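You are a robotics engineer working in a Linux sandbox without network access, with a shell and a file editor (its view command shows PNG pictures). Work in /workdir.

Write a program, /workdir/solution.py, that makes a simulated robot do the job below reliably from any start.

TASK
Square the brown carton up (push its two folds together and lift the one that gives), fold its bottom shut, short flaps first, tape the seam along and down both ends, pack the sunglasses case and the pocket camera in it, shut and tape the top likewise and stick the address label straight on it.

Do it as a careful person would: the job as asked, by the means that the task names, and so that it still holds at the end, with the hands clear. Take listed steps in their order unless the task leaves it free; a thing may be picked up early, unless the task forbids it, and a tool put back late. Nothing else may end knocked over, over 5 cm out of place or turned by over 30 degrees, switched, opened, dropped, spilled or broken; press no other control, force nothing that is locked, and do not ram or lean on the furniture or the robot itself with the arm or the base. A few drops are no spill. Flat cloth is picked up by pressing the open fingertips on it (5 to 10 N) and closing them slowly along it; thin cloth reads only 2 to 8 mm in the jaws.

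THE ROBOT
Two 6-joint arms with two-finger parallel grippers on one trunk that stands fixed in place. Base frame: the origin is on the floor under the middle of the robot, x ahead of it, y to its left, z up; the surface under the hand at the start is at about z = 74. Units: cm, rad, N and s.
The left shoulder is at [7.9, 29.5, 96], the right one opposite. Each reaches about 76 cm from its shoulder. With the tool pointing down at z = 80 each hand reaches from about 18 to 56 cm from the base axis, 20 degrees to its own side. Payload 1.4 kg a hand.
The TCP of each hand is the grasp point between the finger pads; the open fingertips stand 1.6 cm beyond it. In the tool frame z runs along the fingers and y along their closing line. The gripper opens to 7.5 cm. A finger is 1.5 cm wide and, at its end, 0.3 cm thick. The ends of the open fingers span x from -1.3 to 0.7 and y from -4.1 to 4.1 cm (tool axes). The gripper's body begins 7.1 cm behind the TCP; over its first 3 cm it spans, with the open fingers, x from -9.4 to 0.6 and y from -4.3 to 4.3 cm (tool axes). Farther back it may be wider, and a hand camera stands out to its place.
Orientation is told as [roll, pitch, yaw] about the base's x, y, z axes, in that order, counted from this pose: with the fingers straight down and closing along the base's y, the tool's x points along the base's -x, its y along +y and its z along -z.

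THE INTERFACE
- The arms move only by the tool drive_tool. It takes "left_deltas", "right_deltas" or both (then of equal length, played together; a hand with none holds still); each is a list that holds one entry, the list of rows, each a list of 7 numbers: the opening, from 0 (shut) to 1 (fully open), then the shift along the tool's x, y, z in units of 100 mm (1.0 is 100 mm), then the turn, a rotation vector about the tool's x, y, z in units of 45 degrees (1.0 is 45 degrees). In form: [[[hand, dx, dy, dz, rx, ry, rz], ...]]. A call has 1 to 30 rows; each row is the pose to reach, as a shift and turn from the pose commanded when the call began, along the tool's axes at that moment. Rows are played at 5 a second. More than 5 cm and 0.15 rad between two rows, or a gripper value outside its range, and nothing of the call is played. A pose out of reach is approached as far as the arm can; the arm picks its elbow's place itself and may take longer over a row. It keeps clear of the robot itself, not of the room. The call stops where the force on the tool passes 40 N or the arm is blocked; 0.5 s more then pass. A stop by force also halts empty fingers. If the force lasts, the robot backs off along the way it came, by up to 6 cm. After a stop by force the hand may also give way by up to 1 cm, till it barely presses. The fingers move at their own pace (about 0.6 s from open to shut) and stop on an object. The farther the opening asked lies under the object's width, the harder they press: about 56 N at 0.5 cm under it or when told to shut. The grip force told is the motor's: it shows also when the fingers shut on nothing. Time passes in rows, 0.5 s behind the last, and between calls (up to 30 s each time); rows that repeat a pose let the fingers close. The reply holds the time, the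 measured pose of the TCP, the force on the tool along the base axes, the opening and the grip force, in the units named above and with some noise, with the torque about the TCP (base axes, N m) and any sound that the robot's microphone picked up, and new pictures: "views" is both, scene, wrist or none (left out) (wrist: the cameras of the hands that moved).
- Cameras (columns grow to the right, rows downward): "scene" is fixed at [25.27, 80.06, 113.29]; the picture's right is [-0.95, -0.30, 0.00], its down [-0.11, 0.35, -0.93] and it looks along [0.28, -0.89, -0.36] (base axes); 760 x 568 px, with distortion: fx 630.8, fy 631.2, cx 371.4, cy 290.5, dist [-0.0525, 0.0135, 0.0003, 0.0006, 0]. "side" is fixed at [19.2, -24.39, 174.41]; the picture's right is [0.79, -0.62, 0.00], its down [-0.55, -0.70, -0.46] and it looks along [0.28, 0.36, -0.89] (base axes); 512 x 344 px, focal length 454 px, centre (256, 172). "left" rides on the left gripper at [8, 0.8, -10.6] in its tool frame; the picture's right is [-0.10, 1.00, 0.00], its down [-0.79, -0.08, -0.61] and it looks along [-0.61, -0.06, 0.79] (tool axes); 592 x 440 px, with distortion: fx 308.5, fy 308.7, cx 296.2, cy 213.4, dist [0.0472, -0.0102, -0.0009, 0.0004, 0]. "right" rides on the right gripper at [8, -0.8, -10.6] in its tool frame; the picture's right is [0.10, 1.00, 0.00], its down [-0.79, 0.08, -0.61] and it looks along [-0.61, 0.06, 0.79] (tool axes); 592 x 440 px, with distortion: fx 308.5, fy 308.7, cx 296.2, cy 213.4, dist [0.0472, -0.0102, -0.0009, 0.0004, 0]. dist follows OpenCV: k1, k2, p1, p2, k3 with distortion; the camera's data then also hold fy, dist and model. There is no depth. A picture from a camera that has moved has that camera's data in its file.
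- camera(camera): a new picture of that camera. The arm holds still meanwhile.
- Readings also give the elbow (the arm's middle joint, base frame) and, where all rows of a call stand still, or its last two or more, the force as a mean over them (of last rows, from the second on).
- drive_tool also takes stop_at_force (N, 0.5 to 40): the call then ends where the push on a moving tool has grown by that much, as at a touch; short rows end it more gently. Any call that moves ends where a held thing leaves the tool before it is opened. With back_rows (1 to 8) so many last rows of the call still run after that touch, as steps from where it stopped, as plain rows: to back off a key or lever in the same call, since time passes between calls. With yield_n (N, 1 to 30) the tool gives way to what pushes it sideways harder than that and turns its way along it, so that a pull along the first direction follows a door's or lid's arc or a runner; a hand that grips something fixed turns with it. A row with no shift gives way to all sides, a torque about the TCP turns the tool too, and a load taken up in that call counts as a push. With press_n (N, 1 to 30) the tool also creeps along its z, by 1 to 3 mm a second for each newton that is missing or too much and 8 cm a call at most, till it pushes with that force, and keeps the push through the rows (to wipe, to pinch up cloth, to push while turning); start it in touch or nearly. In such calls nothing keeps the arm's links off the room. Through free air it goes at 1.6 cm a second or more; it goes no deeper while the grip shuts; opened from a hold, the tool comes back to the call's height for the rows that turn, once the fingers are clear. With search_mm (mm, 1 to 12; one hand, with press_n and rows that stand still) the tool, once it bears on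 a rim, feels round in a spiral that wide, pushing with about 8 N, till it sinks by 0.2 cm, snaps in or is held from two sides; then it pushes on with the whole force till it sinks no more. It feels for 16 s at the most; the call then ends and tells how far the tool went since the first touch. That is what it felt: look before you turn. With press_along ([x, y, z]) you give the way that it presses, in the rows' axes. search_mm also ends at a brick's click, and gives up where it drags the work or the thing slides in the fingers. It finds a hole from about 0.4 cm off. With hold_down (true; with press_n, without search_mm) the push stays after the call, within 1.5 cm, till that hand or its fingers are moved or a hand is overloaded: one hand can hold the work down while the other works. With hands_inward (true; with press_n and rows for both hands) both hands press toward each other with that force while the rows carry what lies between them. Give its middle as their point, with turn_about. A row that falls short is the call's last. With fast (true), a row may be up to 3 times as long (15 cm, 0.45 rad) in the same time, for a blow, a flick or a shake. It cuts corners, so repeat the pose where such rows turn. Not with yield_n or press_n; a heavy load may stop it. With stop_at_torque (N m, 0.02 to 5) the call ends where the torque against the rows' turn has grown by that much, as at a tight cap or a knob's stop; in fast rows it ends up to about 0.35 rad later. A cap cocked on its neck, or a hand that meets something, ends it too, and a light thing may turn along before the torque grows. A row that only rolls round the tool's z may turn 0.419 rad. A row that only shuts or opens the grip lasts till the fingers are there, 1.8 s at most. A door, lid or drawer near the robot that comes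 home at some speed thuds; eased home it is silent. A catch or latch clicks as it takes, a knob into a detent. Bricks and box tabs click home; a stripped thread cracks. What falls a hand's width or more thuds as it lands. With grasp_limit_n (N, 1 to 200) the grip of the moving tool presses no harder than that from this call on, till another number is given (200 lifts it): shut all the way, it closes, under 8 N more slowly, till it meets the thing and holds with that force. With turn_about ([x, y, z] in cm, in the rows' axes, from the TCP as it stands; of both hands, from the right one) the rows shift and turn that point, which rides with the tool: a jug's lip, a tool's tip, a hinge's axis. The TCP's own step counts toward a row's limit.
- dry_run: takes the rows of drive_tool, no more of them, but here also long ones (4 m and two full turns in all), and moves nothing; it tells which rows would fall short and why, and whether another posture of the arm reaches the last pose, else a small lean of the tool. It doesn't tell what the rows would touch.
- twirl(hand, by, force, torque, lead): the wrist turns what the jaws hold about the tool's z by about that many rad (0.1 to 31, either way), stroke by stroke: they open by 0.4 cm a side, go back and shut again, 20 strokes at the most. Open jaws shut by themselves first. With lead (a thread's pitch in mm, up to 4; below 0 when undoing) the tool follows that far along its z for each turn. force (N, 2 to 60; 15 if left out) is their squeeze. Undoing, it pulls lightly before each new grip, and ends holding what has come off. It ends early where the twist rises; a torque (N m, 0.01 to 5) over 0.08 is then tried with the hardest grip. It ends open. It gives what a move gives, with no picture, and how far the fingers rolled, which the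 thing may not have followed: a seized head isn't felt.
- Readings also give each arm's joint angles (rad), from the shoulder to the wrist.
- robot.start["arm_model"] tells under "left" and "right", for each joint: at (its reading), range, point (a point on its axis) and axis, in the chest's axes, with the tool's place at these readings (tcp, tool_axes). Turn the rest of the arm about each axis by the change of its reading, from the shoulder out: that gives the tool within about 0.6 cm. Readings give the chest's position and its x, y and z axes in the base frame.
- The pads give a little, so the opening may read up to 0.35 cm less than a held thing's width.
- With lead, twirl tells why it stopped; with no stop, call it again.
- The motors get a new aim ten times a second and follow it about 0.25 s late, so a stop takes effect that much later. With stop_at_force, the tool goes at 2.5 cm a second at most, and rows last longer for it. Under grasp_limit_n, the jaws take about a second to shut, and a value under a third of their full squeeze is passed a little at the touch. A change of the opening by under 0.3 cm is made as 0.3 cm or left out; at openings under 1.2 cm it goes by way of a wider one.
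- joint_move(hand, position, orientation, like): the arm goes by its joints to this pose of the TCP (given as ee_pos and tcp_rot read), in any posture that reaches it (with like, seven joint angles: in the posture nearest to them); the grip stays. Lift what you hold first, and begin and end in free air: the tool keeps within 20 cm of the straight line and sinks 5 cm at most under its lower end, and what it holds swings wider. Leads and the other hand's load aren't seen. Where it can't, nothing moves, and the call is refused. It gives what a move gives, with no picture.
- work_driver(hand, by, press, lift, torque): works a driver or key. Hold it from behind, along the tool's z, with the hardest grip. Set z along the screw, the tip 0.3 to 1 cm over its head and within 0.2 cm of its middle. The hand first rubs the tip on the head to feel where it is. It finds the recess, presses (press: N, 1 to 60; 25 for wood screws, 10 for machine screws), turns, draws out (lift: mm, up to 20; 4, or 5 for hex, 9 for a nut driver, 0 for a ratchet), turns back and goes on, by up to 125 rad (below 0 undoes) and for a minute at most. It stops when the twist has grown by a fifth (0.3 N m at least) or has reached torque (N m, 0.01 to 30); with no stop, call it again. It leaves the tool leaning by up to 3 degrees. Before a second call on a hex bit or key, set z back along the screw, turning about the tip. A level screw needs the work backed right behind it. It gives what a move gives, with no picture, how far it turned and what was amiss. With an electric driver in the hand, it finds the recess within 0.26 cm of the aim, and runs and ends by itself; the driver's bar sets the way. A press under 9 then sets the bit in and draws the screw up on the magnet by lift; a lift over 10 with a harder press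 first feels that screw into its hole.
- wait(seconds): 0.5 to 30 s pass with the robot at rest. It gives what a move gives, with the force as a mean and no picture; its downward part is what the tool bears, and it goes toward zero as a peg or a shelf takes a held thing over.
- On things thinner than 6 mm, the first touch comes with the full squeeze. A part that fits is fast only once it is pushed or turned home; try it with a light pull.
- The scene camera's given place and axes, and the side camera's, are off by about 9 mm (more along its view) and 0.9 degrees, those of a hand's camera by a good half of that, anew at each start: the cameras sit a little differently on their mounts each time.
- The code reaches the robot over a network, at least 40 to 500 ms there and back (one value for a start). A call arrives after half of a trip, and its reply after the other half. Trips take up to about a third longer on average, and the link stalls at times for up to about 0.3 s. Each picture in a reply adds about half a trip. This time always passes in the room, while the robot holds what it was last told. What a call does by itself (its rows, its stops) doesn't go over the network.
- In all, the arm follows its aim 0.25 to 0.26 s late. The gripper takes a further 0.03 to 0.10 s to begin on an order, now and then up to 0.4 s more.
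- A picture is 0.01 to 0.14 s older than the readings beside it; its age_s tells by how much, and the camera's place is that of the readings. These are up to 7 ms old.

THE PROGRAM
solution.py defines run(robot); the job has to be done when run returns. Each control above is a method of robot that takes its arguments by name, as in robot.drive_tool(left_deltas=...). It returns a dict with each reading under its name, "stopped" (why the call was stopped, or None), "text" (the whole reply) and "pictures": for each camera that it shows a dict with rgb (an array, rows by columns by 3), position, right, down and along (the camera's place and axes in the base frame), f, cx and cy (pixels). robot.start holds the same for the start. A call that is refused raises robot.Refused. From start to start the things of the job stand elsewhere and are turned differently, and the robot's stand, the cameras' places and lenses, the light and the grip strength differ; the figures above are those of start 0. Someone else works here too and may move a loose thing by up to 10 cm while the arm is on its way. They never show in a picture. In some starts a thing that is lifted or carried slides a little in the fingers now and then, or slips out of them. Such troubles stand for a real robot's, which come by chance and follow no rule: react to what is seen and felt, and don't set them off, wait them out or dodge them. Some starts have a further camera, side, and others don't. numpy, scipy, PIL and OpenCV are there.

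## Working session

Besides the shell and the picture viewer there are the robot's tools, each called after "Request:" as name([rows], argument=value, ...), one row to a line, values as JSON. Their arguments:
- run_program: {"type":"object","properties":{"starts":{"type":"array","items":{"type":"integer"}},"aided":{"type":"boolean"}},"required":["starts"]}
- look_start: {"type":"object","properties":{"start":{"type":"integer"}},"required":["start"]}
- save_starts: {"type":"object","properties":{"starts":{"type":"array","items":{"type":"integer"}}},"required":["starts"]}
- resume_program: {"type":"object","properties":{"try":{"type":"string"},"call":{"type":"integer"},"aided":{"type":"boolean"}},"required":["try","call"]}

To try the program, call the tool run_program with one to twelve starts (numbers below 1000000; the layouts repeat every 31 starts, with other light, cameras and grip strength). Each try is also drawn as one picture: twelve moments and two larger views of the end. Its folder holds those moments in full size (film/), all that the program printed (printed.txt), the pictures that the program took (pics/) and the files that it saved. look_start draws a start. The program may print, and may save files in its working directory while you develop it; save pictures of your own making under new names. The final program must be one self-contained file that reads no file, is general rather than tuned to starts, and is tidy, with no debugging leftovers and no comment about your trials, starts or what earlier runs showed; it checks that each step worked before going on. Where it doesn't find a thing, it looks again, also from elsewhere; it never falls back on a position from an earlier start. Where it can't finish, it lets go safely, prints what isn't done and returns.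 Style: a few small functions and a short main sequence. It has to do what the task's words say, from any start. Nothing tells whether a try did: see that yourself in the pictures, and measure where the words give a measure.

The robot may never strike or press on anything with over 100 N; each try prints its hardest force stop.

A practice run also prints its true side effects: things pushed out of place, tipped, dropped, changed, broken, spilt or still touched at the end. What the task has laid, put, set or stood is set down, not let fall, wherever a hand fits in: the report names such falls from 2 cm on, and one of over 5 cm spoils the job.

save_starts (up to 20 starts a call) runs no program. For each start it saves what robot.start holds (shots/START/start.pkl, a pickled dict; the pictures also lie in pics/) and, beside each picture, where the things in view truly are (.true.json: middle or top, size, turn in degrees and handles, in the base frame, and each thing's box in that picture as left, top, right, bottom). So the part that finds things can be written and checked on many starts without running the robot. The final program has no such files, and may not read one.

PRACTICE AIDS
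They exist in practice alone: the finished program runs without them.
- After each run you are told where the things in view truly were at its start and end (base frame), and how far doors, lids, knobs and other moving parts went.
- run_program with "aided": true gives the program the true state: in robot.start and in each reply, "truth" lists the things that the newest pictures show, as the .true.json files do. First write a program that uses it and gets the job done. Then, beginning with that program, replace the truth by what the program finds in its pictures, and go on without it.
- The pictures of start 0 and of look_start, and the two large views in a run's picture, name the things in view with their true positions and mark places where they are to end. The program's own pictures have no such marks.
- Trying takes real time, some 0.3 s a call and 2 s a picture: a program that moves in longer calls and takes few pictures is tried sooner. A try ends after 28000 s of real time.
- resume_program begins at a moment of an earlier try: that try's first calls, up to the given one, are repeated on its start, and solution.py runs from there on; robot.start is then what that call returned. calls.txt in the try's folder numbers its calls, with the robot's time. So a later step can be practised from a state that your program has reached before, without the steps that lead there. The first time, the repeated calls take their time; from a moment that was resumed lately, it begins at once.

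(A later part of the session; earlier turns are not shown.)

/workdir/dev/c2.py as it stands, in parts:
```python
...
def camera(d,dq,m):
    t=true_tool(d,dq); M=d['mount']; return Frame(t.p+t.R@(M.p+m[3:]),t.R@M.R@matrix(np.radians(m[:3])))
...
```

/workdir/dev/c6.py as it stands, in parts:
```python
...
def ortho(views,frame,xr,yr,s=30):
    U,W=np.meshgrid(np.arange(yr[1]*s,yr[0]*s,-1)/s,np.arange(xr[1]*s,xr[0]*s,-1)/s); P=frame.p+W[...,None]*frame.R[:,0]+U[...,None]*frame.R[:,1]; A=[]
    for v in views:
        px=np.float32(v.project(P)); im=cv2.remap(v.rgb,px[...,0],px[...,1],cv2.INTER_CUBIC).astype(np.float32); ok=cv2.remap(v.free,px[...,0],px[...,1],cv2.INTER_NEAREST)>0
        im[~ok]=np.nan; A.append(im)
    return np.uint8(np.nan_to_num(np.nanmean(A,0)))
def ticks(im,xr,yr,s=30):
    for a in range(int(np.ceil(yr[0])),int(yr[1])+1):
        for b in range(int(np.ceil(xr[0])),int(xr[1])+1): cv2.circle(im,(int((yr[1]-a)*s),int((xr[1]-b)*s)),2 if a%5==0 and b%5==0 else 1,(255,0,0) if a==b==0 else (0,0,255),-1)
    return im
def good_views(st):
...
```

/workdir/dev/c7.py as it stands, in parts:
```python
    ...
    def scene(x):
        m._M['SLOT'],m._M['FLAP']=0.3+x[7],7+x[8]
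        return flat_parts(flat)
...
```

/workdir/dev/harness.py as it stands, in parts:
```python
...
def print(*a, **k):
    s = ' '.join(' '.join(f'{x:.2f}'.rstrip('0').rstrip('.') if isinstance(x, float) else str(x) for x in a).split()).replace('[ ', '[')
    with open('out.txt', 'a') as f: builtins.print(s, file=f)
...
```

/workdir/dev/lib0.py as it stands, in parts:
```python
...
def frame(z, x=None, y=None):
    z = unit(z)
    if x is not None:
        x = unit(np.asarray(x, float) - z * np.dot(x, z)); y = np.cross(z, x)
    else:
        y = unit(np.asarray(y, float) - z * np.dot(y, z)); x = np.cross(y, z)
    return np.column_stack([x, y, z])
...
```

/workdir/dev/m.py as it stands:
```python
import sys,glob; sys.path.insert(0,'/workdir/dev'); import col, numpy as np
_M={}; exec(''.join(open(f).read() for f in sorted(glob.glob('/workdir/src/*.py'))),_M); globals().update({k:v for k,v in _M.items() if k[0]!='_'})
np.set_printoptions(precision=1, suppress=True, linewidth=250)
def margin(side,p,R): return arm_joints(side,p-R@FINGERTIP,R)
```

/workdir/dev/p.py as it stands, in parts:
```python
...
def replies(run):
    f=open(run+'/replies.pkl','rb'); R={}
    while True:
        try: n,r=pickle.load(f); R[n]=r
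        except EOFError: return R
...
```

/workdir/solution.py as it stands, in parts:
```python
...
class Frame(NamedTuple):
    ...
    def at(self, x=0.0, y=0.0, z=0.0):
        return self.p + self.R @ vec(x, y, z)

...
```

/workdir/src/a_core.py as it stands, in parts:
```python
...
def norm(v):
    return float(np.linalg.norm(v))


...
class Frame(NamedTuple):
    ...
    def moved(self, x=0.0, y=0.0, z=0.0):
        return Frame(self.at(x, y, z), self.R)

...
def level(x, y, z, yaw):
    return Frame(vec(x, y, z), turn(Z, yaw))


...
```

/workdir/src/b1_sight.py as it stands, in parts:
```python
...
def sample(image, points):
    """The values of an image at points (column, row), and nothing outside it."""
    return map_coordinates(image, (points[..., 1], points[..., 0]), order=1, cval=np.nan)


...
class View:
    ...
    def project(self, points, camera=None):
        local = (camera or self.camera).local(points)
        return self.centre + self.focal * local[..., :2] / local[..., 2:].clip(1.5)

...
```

```bash
cd /workdir; cat src/e_packing.py src/f_label.py
```

```text
# ---------------------------------------------------------------- packing

TRAY_TOP = TABLE + 1.2
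SIZES = {"case": vec(5.2, 14, 3.8), "camera": vec(5.6, 9.6, 3.4)}
PACKING_TILT = -13    # lifts the hand's camera clear of the short flap
GRIP_HEIGHT = {"case": 1.5, "camera": 0.9}    # of the fingertips over the item's underside


def item_grip(job, item, name):
    """The grip across an item that comes nearest to the hand's tilt in the carton."""
    def way(flip, lean, sideways):
        R = item.R @ turn(Y, sideways) @ tool(flip, lean)
        return Way(vec(*item.p[:2], TRAY_TOP + GRIP_HEIGHT[name] + abs(sideways) / 25) + abs(sideways) / 50 * R[:, 2], R, WIDE)

    def ease(*option):
        grip = way(*option)
        return min(job.rig.right.joints(grip.shifted(3 * Z))[1] / 3, clearance(job.rig.right.balls(grip), job.blocks(name)) / 0.3)
    options = itertools.product((90, -90), (PACKING_TILT, -5, 3, 11, 20), (0, -8, 8, -16, 16, -24, 24, -32, 32, -40, 40))
    return way(*easiest(sorted(options, key=lambda option: 2 * option[1] + abs(option[2])), ease))


def in_carton(box, x, height, lean, grip=0.0, tilt=PACKING_TILT):
    """The fingertips over the carton's floor, with the wrist leaning back from the far wall."""
    return Way(box.at(x, 2, BOARD + height - HIGH), box.R @ turn(Y, -lean) @ tool(-90, tilt), grip)


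def packing_spot(job):
    """The free place nearest to the work spot where the right hand fits down into the carton."""
    def ease(spot):
        if not job.is_free(spot, 4.5, 1.5):
            return -100
        box = spot.moved(z=HIGH + BOARD)
        ways = [in_carton(box, *way) for way in ((0.5, 1.5, 9), (0.5, 8, 8), (3.3, 1, 15), (5, 5.5, 18), (-1.2, 2.5, 6))]
        return min(job.rig.right.joints(way)[1] for way in ways) / 4
    shifts = sorted(itertools.product((0, -2, -4, -6), range(6, -12, -2), (35, 45)), key=lambda shift: norm(vec(*shift) / (1, 1, 4)))
    return easiest([(level(*job.spot.at(dx, dy), yaw),) for dx, dy, yaw in shifts], ease)[0]


def pack(job, name, x, lean):
    """Set an item down on the carton's floor. Tells where the carton is."""
    hand, box = job.rig.right, job.find_upright()
    grip = item_grip(job, job.find_item(name), name)
    approach(job, {hand: above(hand, grip, grip.p[2] + 7)}, 98)
    hand.move(grip.shifted(3 * Z), grip, step=2, hold=1)
    hand.set_jaws(0, grasp_limit_n=30)
    job.note("gripped", job.rig.T[{"case": "sunglasses case", "camera": "pocket camera"}[name]]["centre"])
    job.packed.append(name)
    over = above(hand, in_carton(box, 0.5, 10, 8), TABLE + HIGH + FLAP + 6)
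    hand.move(grip.jaws(0).shifted(3 * Z), above(hand, grip.jaws(0), over.p[2] + 1), step=2.5)
    job.rig.travel({hand: over})
    hand.settle(over)
    job.note("over")
    job.snap("right")
    height = GRIP_HEIGHT[name]
    for way in (above(hand, in_carton(box, 0.5, 10, 8), TABLE + HIGH + 4), in_carton(box, 0.7, 8, 8), in_carton(box, x, height + 4.4, lean), in_carton(box, x, height + 0.2, lean)):
        hand.move(way, step=1.5, hold=1, steer=0.3)
        job.note("down", job.rig.T[{"case": "sunglasses case", "camera": "pocket camera"}[name]]["centre"])
    hand.set_jaws(SIZES[name][0] + 0.7)
    job.note("released", job.rig.T[{"case": "sunglasses case", "camera": "pocket camera"}[name]]["centre"])
    hand.move(in_carton(box, x, 5.5, lean, None), step=2)
    return box


def leave_carton(job, box):
    hand = job.rig.right
    way = in_carton(box, 0.5, 8, 8, 2)
    hand.move(way, above(hand, way, TABLE + HIGH + 4), above(hand, way, TABLE + HIGH + FLAP + 3), step=2)
    withdraw(job, hand)


def pack_both(job):
    """The case goes down in the middle and is slid to the near wall, the camera beside it."""
    hand = job.rig.right
    box = pack(job, "case", 0.5, 10)
    hand.move(*(in_carton(box, *way) for way in ((1.5, 5.5, 10), (4.8, 5.5, 20), (4.8, 2.5, 20), (-1.2, 2.5, 6), (-0.5, 5.5, 6))), step=1.2)
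    job.note("slid", job.rig.T["sunglasses case"]["centre"])
    leave_carton(job, box)
    leave_carton(job, pack(job, "camera", 3.3, 17))


# ---------------------------------------------------------------- the label

LABEL_LENGTH, LABEL_WIDTH, OFF_SEAM = 11.4, 7.6, 2.3
PINCHED_AT, BENDS_AT, SAG = -4.4, -1.9, 14    # along the label; degrees that it hangs beyond the jaws' slope


class Pinch(NamedTuple):
    """How the jaws hold the label's end: turned from end-on toward a side, and sloping along it and across it."""
    turned: float
    roll: float
    pitch: float
    twist: float

    def way(self, label):
        R = label.R @ turn(Y, self.pitch) @ tool(self.turned, 90 - self.twist, self.roll)
        return Way(label.at(PINCHED_AT, -2 * sind(self.turned), 0.1), R, 0)

    def hanging(self, way):
        """The label as it hangs from the jaws."""
        R = way.R @ tool(self.turned, 90, self.roll).T
        return Frame(way.p + R @ vec(BENDS_AT - PINCHED_AT, 2 * sind(self.turned), 0), R @ turn(Y, SAG)).moved(-BENDS_AT)

    def resting_on(self, label):
        """The shut jaws, as high as their slope lifts the end of a label that lies flat."""
        way = self.way(label)
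        held = self.hanging(way)
        return way.shifted((label.p[2] - min(held.at(BENDS_AT, y)[2] for y in (-LABEL_WIDTH / 2, LABEL_WIDTH / 2))) * Z)


def label_plan(job, label, box):
    """The hand and pinch that bend the label least and reach both feeder and carton, the goal, and the pinch there."""
    @functools.cache
    def laying(hand, turned, roll):
        def ease(goal, pinch):
            way = pinch.resting_on(goal)
            return min(hand.joints(way.shifted(8 * Z))[1] / 8, hand.ease([way], [(box.moved(z=-HIGH / 2 - 0.3), CARTON), DECK]) / 0.7)
        goals = [Frame(box.at(x, 0, 0.45), box.R @ turn(Z, -90 * hand.side)) for x in (OFF_SEAM, -OFF_SEAM)]
        options = [(goal, Pinch(turned, roll, pitch, twist)) for twist in (0, 10, 20, 30) for pitch in (25, 35, 15) for goal in goals]
        option = easiest(options, ease)
        return ease(*option), *option

    def ease(hand, pinch):
        way = pinch.way(label).jaws(2.5)
        reach = min(hand.joints(w)[1] for w in (way, way.shifted(-3 * way.R[:, 2]), way.shifted(3 * Z))) / 6
        return min(reach, clearance(hand.balls(way), job.blocks() + [DECK]) / 0.1, laying(hand, *pinch[:2])[0]) if reach > 0 else reach - 10

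    def awkwardness(option):
        hand, pinch = option
        return np.degrees(np.arccos(abs(pinch.way(label).R[2, 1]))) + abs(pinch.turned) / 2 + 20 * (hand.side > 0)
    pinches = itertools.product(range(-105, 106, 15), (-90, 90), (15, 25, 35), (0, 10, 20, 30))
    hand, pinch = easiest(sorted(itertools.product(job.rig.hands, itertools.starmap(Pinch, pinches)), key=awkwardness), ease)
    job.note("plan", hand.name, *pinch, round(ease(hand, pinch), 1), *laying(hand, *pinch[:2])[2][2:], round(box.local(laying(hand, *pinch[:2])[1].p)[0]), round(laying(hand, *pinch[:2])[1].yaw))
    return hand, pinch, *laying(hand, *pinch[:2])[1:]


def take_label(job, hand, pinch, label):
    way = pinch.way(label).jaws(2.5)
    before = way.shifted(-3 * way.R[:, 2])
    approach(job, {hand: before}, 96)
    hand.settle(before)
    job.snap(hand.name)
    hand.move(way, step=1, hold=1, steer=0.5)
    job.note("at label", job.lab())
    shut = pinch.resting_on(label)
    hand.move(shut.jaws(0), step=0.5, hold=4, grasp_limit_n=20)
    job.note("pinched", job.lab())
    hand.move(shut.shifted(3 * Z), above(hand, shut, 99), step=1.5)
    job.note("lifted", job.lab())


def viewing_way(hand, thing, clear_of):
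    """A pose whose camera looks at a flat thing as squarely as the arm allows."""
    def way(azimuth, slant, distance):
        R = tool(azimuth, slant - 17)
        return Way(thing.p - distance * tool(azimuth, slant)[:, 2] + R @ vec(-8, 0, 12.2), R, WIDE)

    def ease(*option):
        return min(hand.ease([way(*option)]), gap_between(hand.balls(way(*option)), clear_of) / 5, way(*option).p[2] - 96)
    options = itertools.product(range(0, 360, 20), (30, 42, 54), (36, 30))
    return way(*easiest(sorted(options, key=lambda option: tool(*option[:2])[:, 2] @ thing.R[:, 2]), ease))


def lay_label(job, hand, pinch, goal):
    """Line the hanging label up by the other hand's camera, set its far corner down, and lower the rest."""
    def low_corner(label):
        downhill = -np.copysign(1, label.R[2, 1]) * label.R[:, 1]
        return label.at(LABEL_LENGTH / 2) + LABEL_WIDTH / 2 * downhill, downhill
    hover = pinch.way(goal)
    hover = hover.shifted((goal.p[2] + 3 - low_corner(pinch.hanging(hover))[0][2]) * Z)
    job.rig.travel({hand: above(hand, hover, 99)})
    hand.settle(hover)
    job.rig.travel({hand.other: viewing_way(hand.other, pinch.hanging(hover), hand.balls(hover))})
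    label = job.find_hanging_label(hand.other, pinch.hanging(hover))
    corner, downhill = low_corner(label)
    straighten = turn(Z, heading(goal.R[:, 1]) - heading(label.R[:, 1]))
    arm, downhill = straighten @ (hover.p - corner), straighten @ downhill
    pivot = goal.at(LABEL_LENGTH / 2) + LABEL_WIDTH / 2 * unit(downhill * (1, 1, 0))
    axis = straighten @ label.R[:, 1]
    slope = np.degrees(np.arctan2(arm @ np.cross(goal.R[:, 0], axis), -arm @ goal.R[:, 0]))
    ways = [Way(pivot + turn(axis, angle - slope) @ arm, straighten @ hover.R) for angle in np.linspace(slope, 7, 5)]
    job.note("hanging", job.lab(), heading(straighten[:, 0]), slope)
    hand.settle(ways[0].shifted(2 * Z))
    for way in ways:
        hand.move(way, step=1, hold=1, steer=0.5)
        job.note("lay", job.lab())


def dab(hand, way):
    hand.move(way.shifted(2 * Z), hold=1, steer=0.8)
    hand.move(way.pushing(-7 * Z), step=1, hold=3)


def press_label(job, holder, goal):
    """Pin the label's far end, take the jaws off it, and press it on all over."""
    hand, point = holder.other, goal.at(3.8) + 2 * holder.way.R[:, 2] @ goal.R[:, 1] * goal.R[:, 1]
    leaving = holder.way.shifted(-3 * unit(holder.way.R[:, 2] * (1, 1, 0))).jaws(1.2)

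    def ease(way):
        return min(gap_between(hand.balls(way), holder.balls(holder.way)) / 3, hand.ease([way, way.shifted(4 * Z)], [DECK]))
    outward = heading(point - shoulder(hand.side))
    way, = easiest([(Way(point, tool(outward + aside, lean), 0),) for lean in (20, 35, 50) for aside in (0, 30, -30, 60, -60)], ease)
    job.rig.travel({hand: above(hand, way.shifted(-8 * way.R[:, 2]), 96)})
    dab(hand, way)
    job.note("pressed", job.lab())
    holder.set_jaws(1.2)
    holder.move(leaving, step=0.7, hold=1)
    job.note("let go", job.lab())
    holder.move(above(holder, leaving.shifted(-3 * leaving.R[:, 2]), 97))
    job.rig.travel({holder: rest_way(holder, 15)})
    holder.aside = True
    for along, across in itertools.product((3.8, 0, -3.8), (-2.2, 2.2)):
        hand.move(hand.way.pushing(ZERO).shifted(2 * Z))
        dab(hand, way._replace(p=goal.at(along, across)))
    job.note("dabbed", job.lab())
    hand.move(hand.way.pushing(ZERO).shifted(2 * Z))
    withdraw(job, hand)


def stick_label(job):
    label, box = job.find_label(), job.find_upright()
    hand, taking, goal, laying = label_plan(job, label, box)
    take_label(job, hand, taking, label)
    lay_label(job, hand, laying, goal)
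    press_label(job, hand, goal)
```

```bash
cd /workdir/dev; cat > c8.py <<'E'
from c6 import *
V,flat=good_views(26); T=col.scene(26)['T']
def fr(k,z,t=90): return level(*T[k]['centre'][:2],z,T[k]['yaw']+t)
def best(frame,n=3):
    ok=[v for v in V if all(sample(np.float32(v.free),v.project(frame.at(a,b))[None])[0]>0.5 for a in (-7,7) for b in (-4,4))]
    return sorted(ok,key=lambda v:norm(v.camera.p-frame.p)**3)[:n]
g=fr('blue tape gun',78.1,0); print(T['blue tape gun'])
ims=[]
for z in (2.4,-2.9):
    xr,yr=(-18,19),(-9,9); ims.append(ticks(ortho(best(g,6),g.moved(z=z),xr,yr,22),xr,yr,22))
c=fr('sunglasses case',77.1)
for z in (1.9,-1.9):
    xr,yr=(-14,23),(-10,10); ims.append(ticks(ortho(best(c,6),c.moved(z=z),xr,yr,22),xr,yr,22))
cv2.imwrite('/workdir/tmp/m.png',np.hstack(ims)[:,:,::-1])
E
python3 c8.py 2>&1 | grep -v -i warn
```

```text
 1 rms [0.08 0.11 0.14 0.07 0.08 0.1 ]
 -1 rms [0.11 0.17 0.14 0.07 0.06 0.11]
Traceback (most recent call last):
  File "/workdir/dev/c8.py", line 7, in <module>
    g=fr('blue tape gun',78.1,0); print(T['blue tape gun'])
  File "/workdir/dev/c8.py", line 3, in fr
    def fr(k,z,t=90): return level(*T[k]['centre'][:2],z,T[k]['yaw']+t)
                                    ~^^^
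KeyError: 'blue tape gun'
```

View /workdir/tmp/m.png

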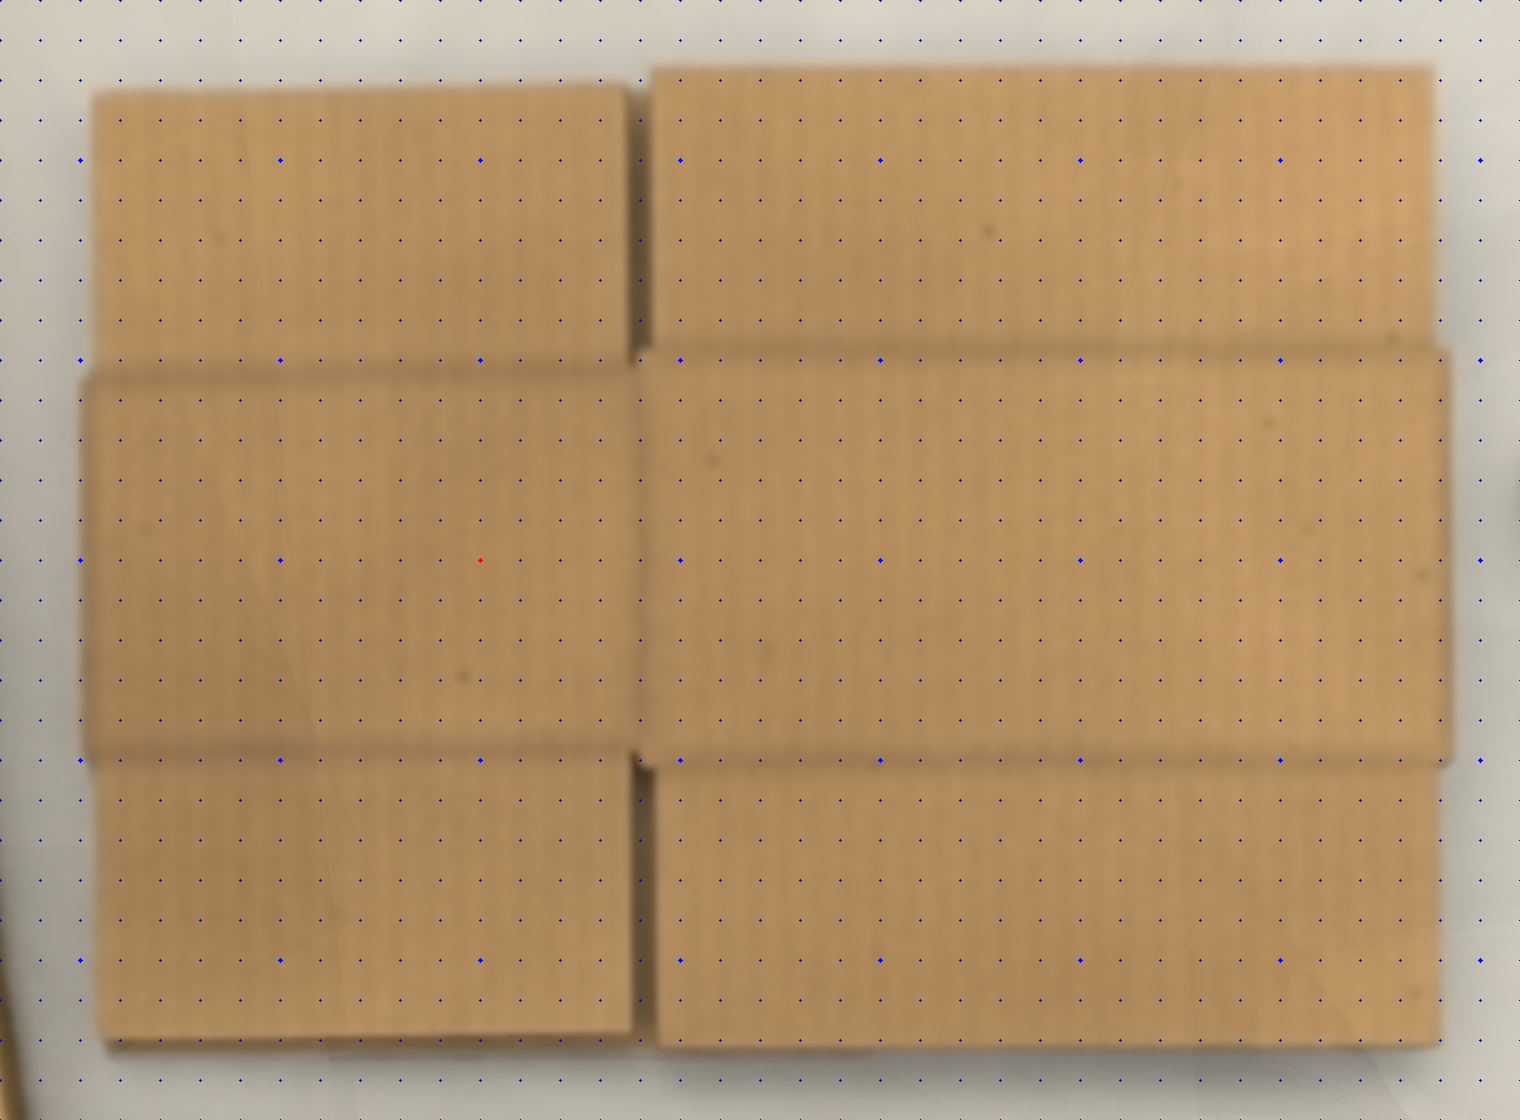

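```bash
cd /workdir/dev; cat >> p.py <<'E'
def truths(run):
    T={}
    for r in replies(run).values(): T.update({t['name']:t for t in r.get('truth') or []})
    return T
E
sed -i "s/T=col.scene(26)\['T'\]/T=truths('\/workdir\/runs\/059_start26')/" c8.py; python3 c8.py 2>&1 | grep -v -i warn
```

```text
  return np.uint8(np.nan_to_num(np.nanmean(A,0)))
 1 rms [0.08 0.11 0.14 0.07 0.08 0.1 ]
 -1 rms [0.11 0.17 0.14 0.07 0.06 0.11]
{'name': 'blue tape gun', 'centre': [39.1, 41.9, 78.1], 'size': [30.7, 12.5, 5.8], 'yaw': 4.0, 'tilt': 0, 'foot_top_z': [75.2, 81.0], 'handles': [[29.9, 39.6, 78.1]]}
```

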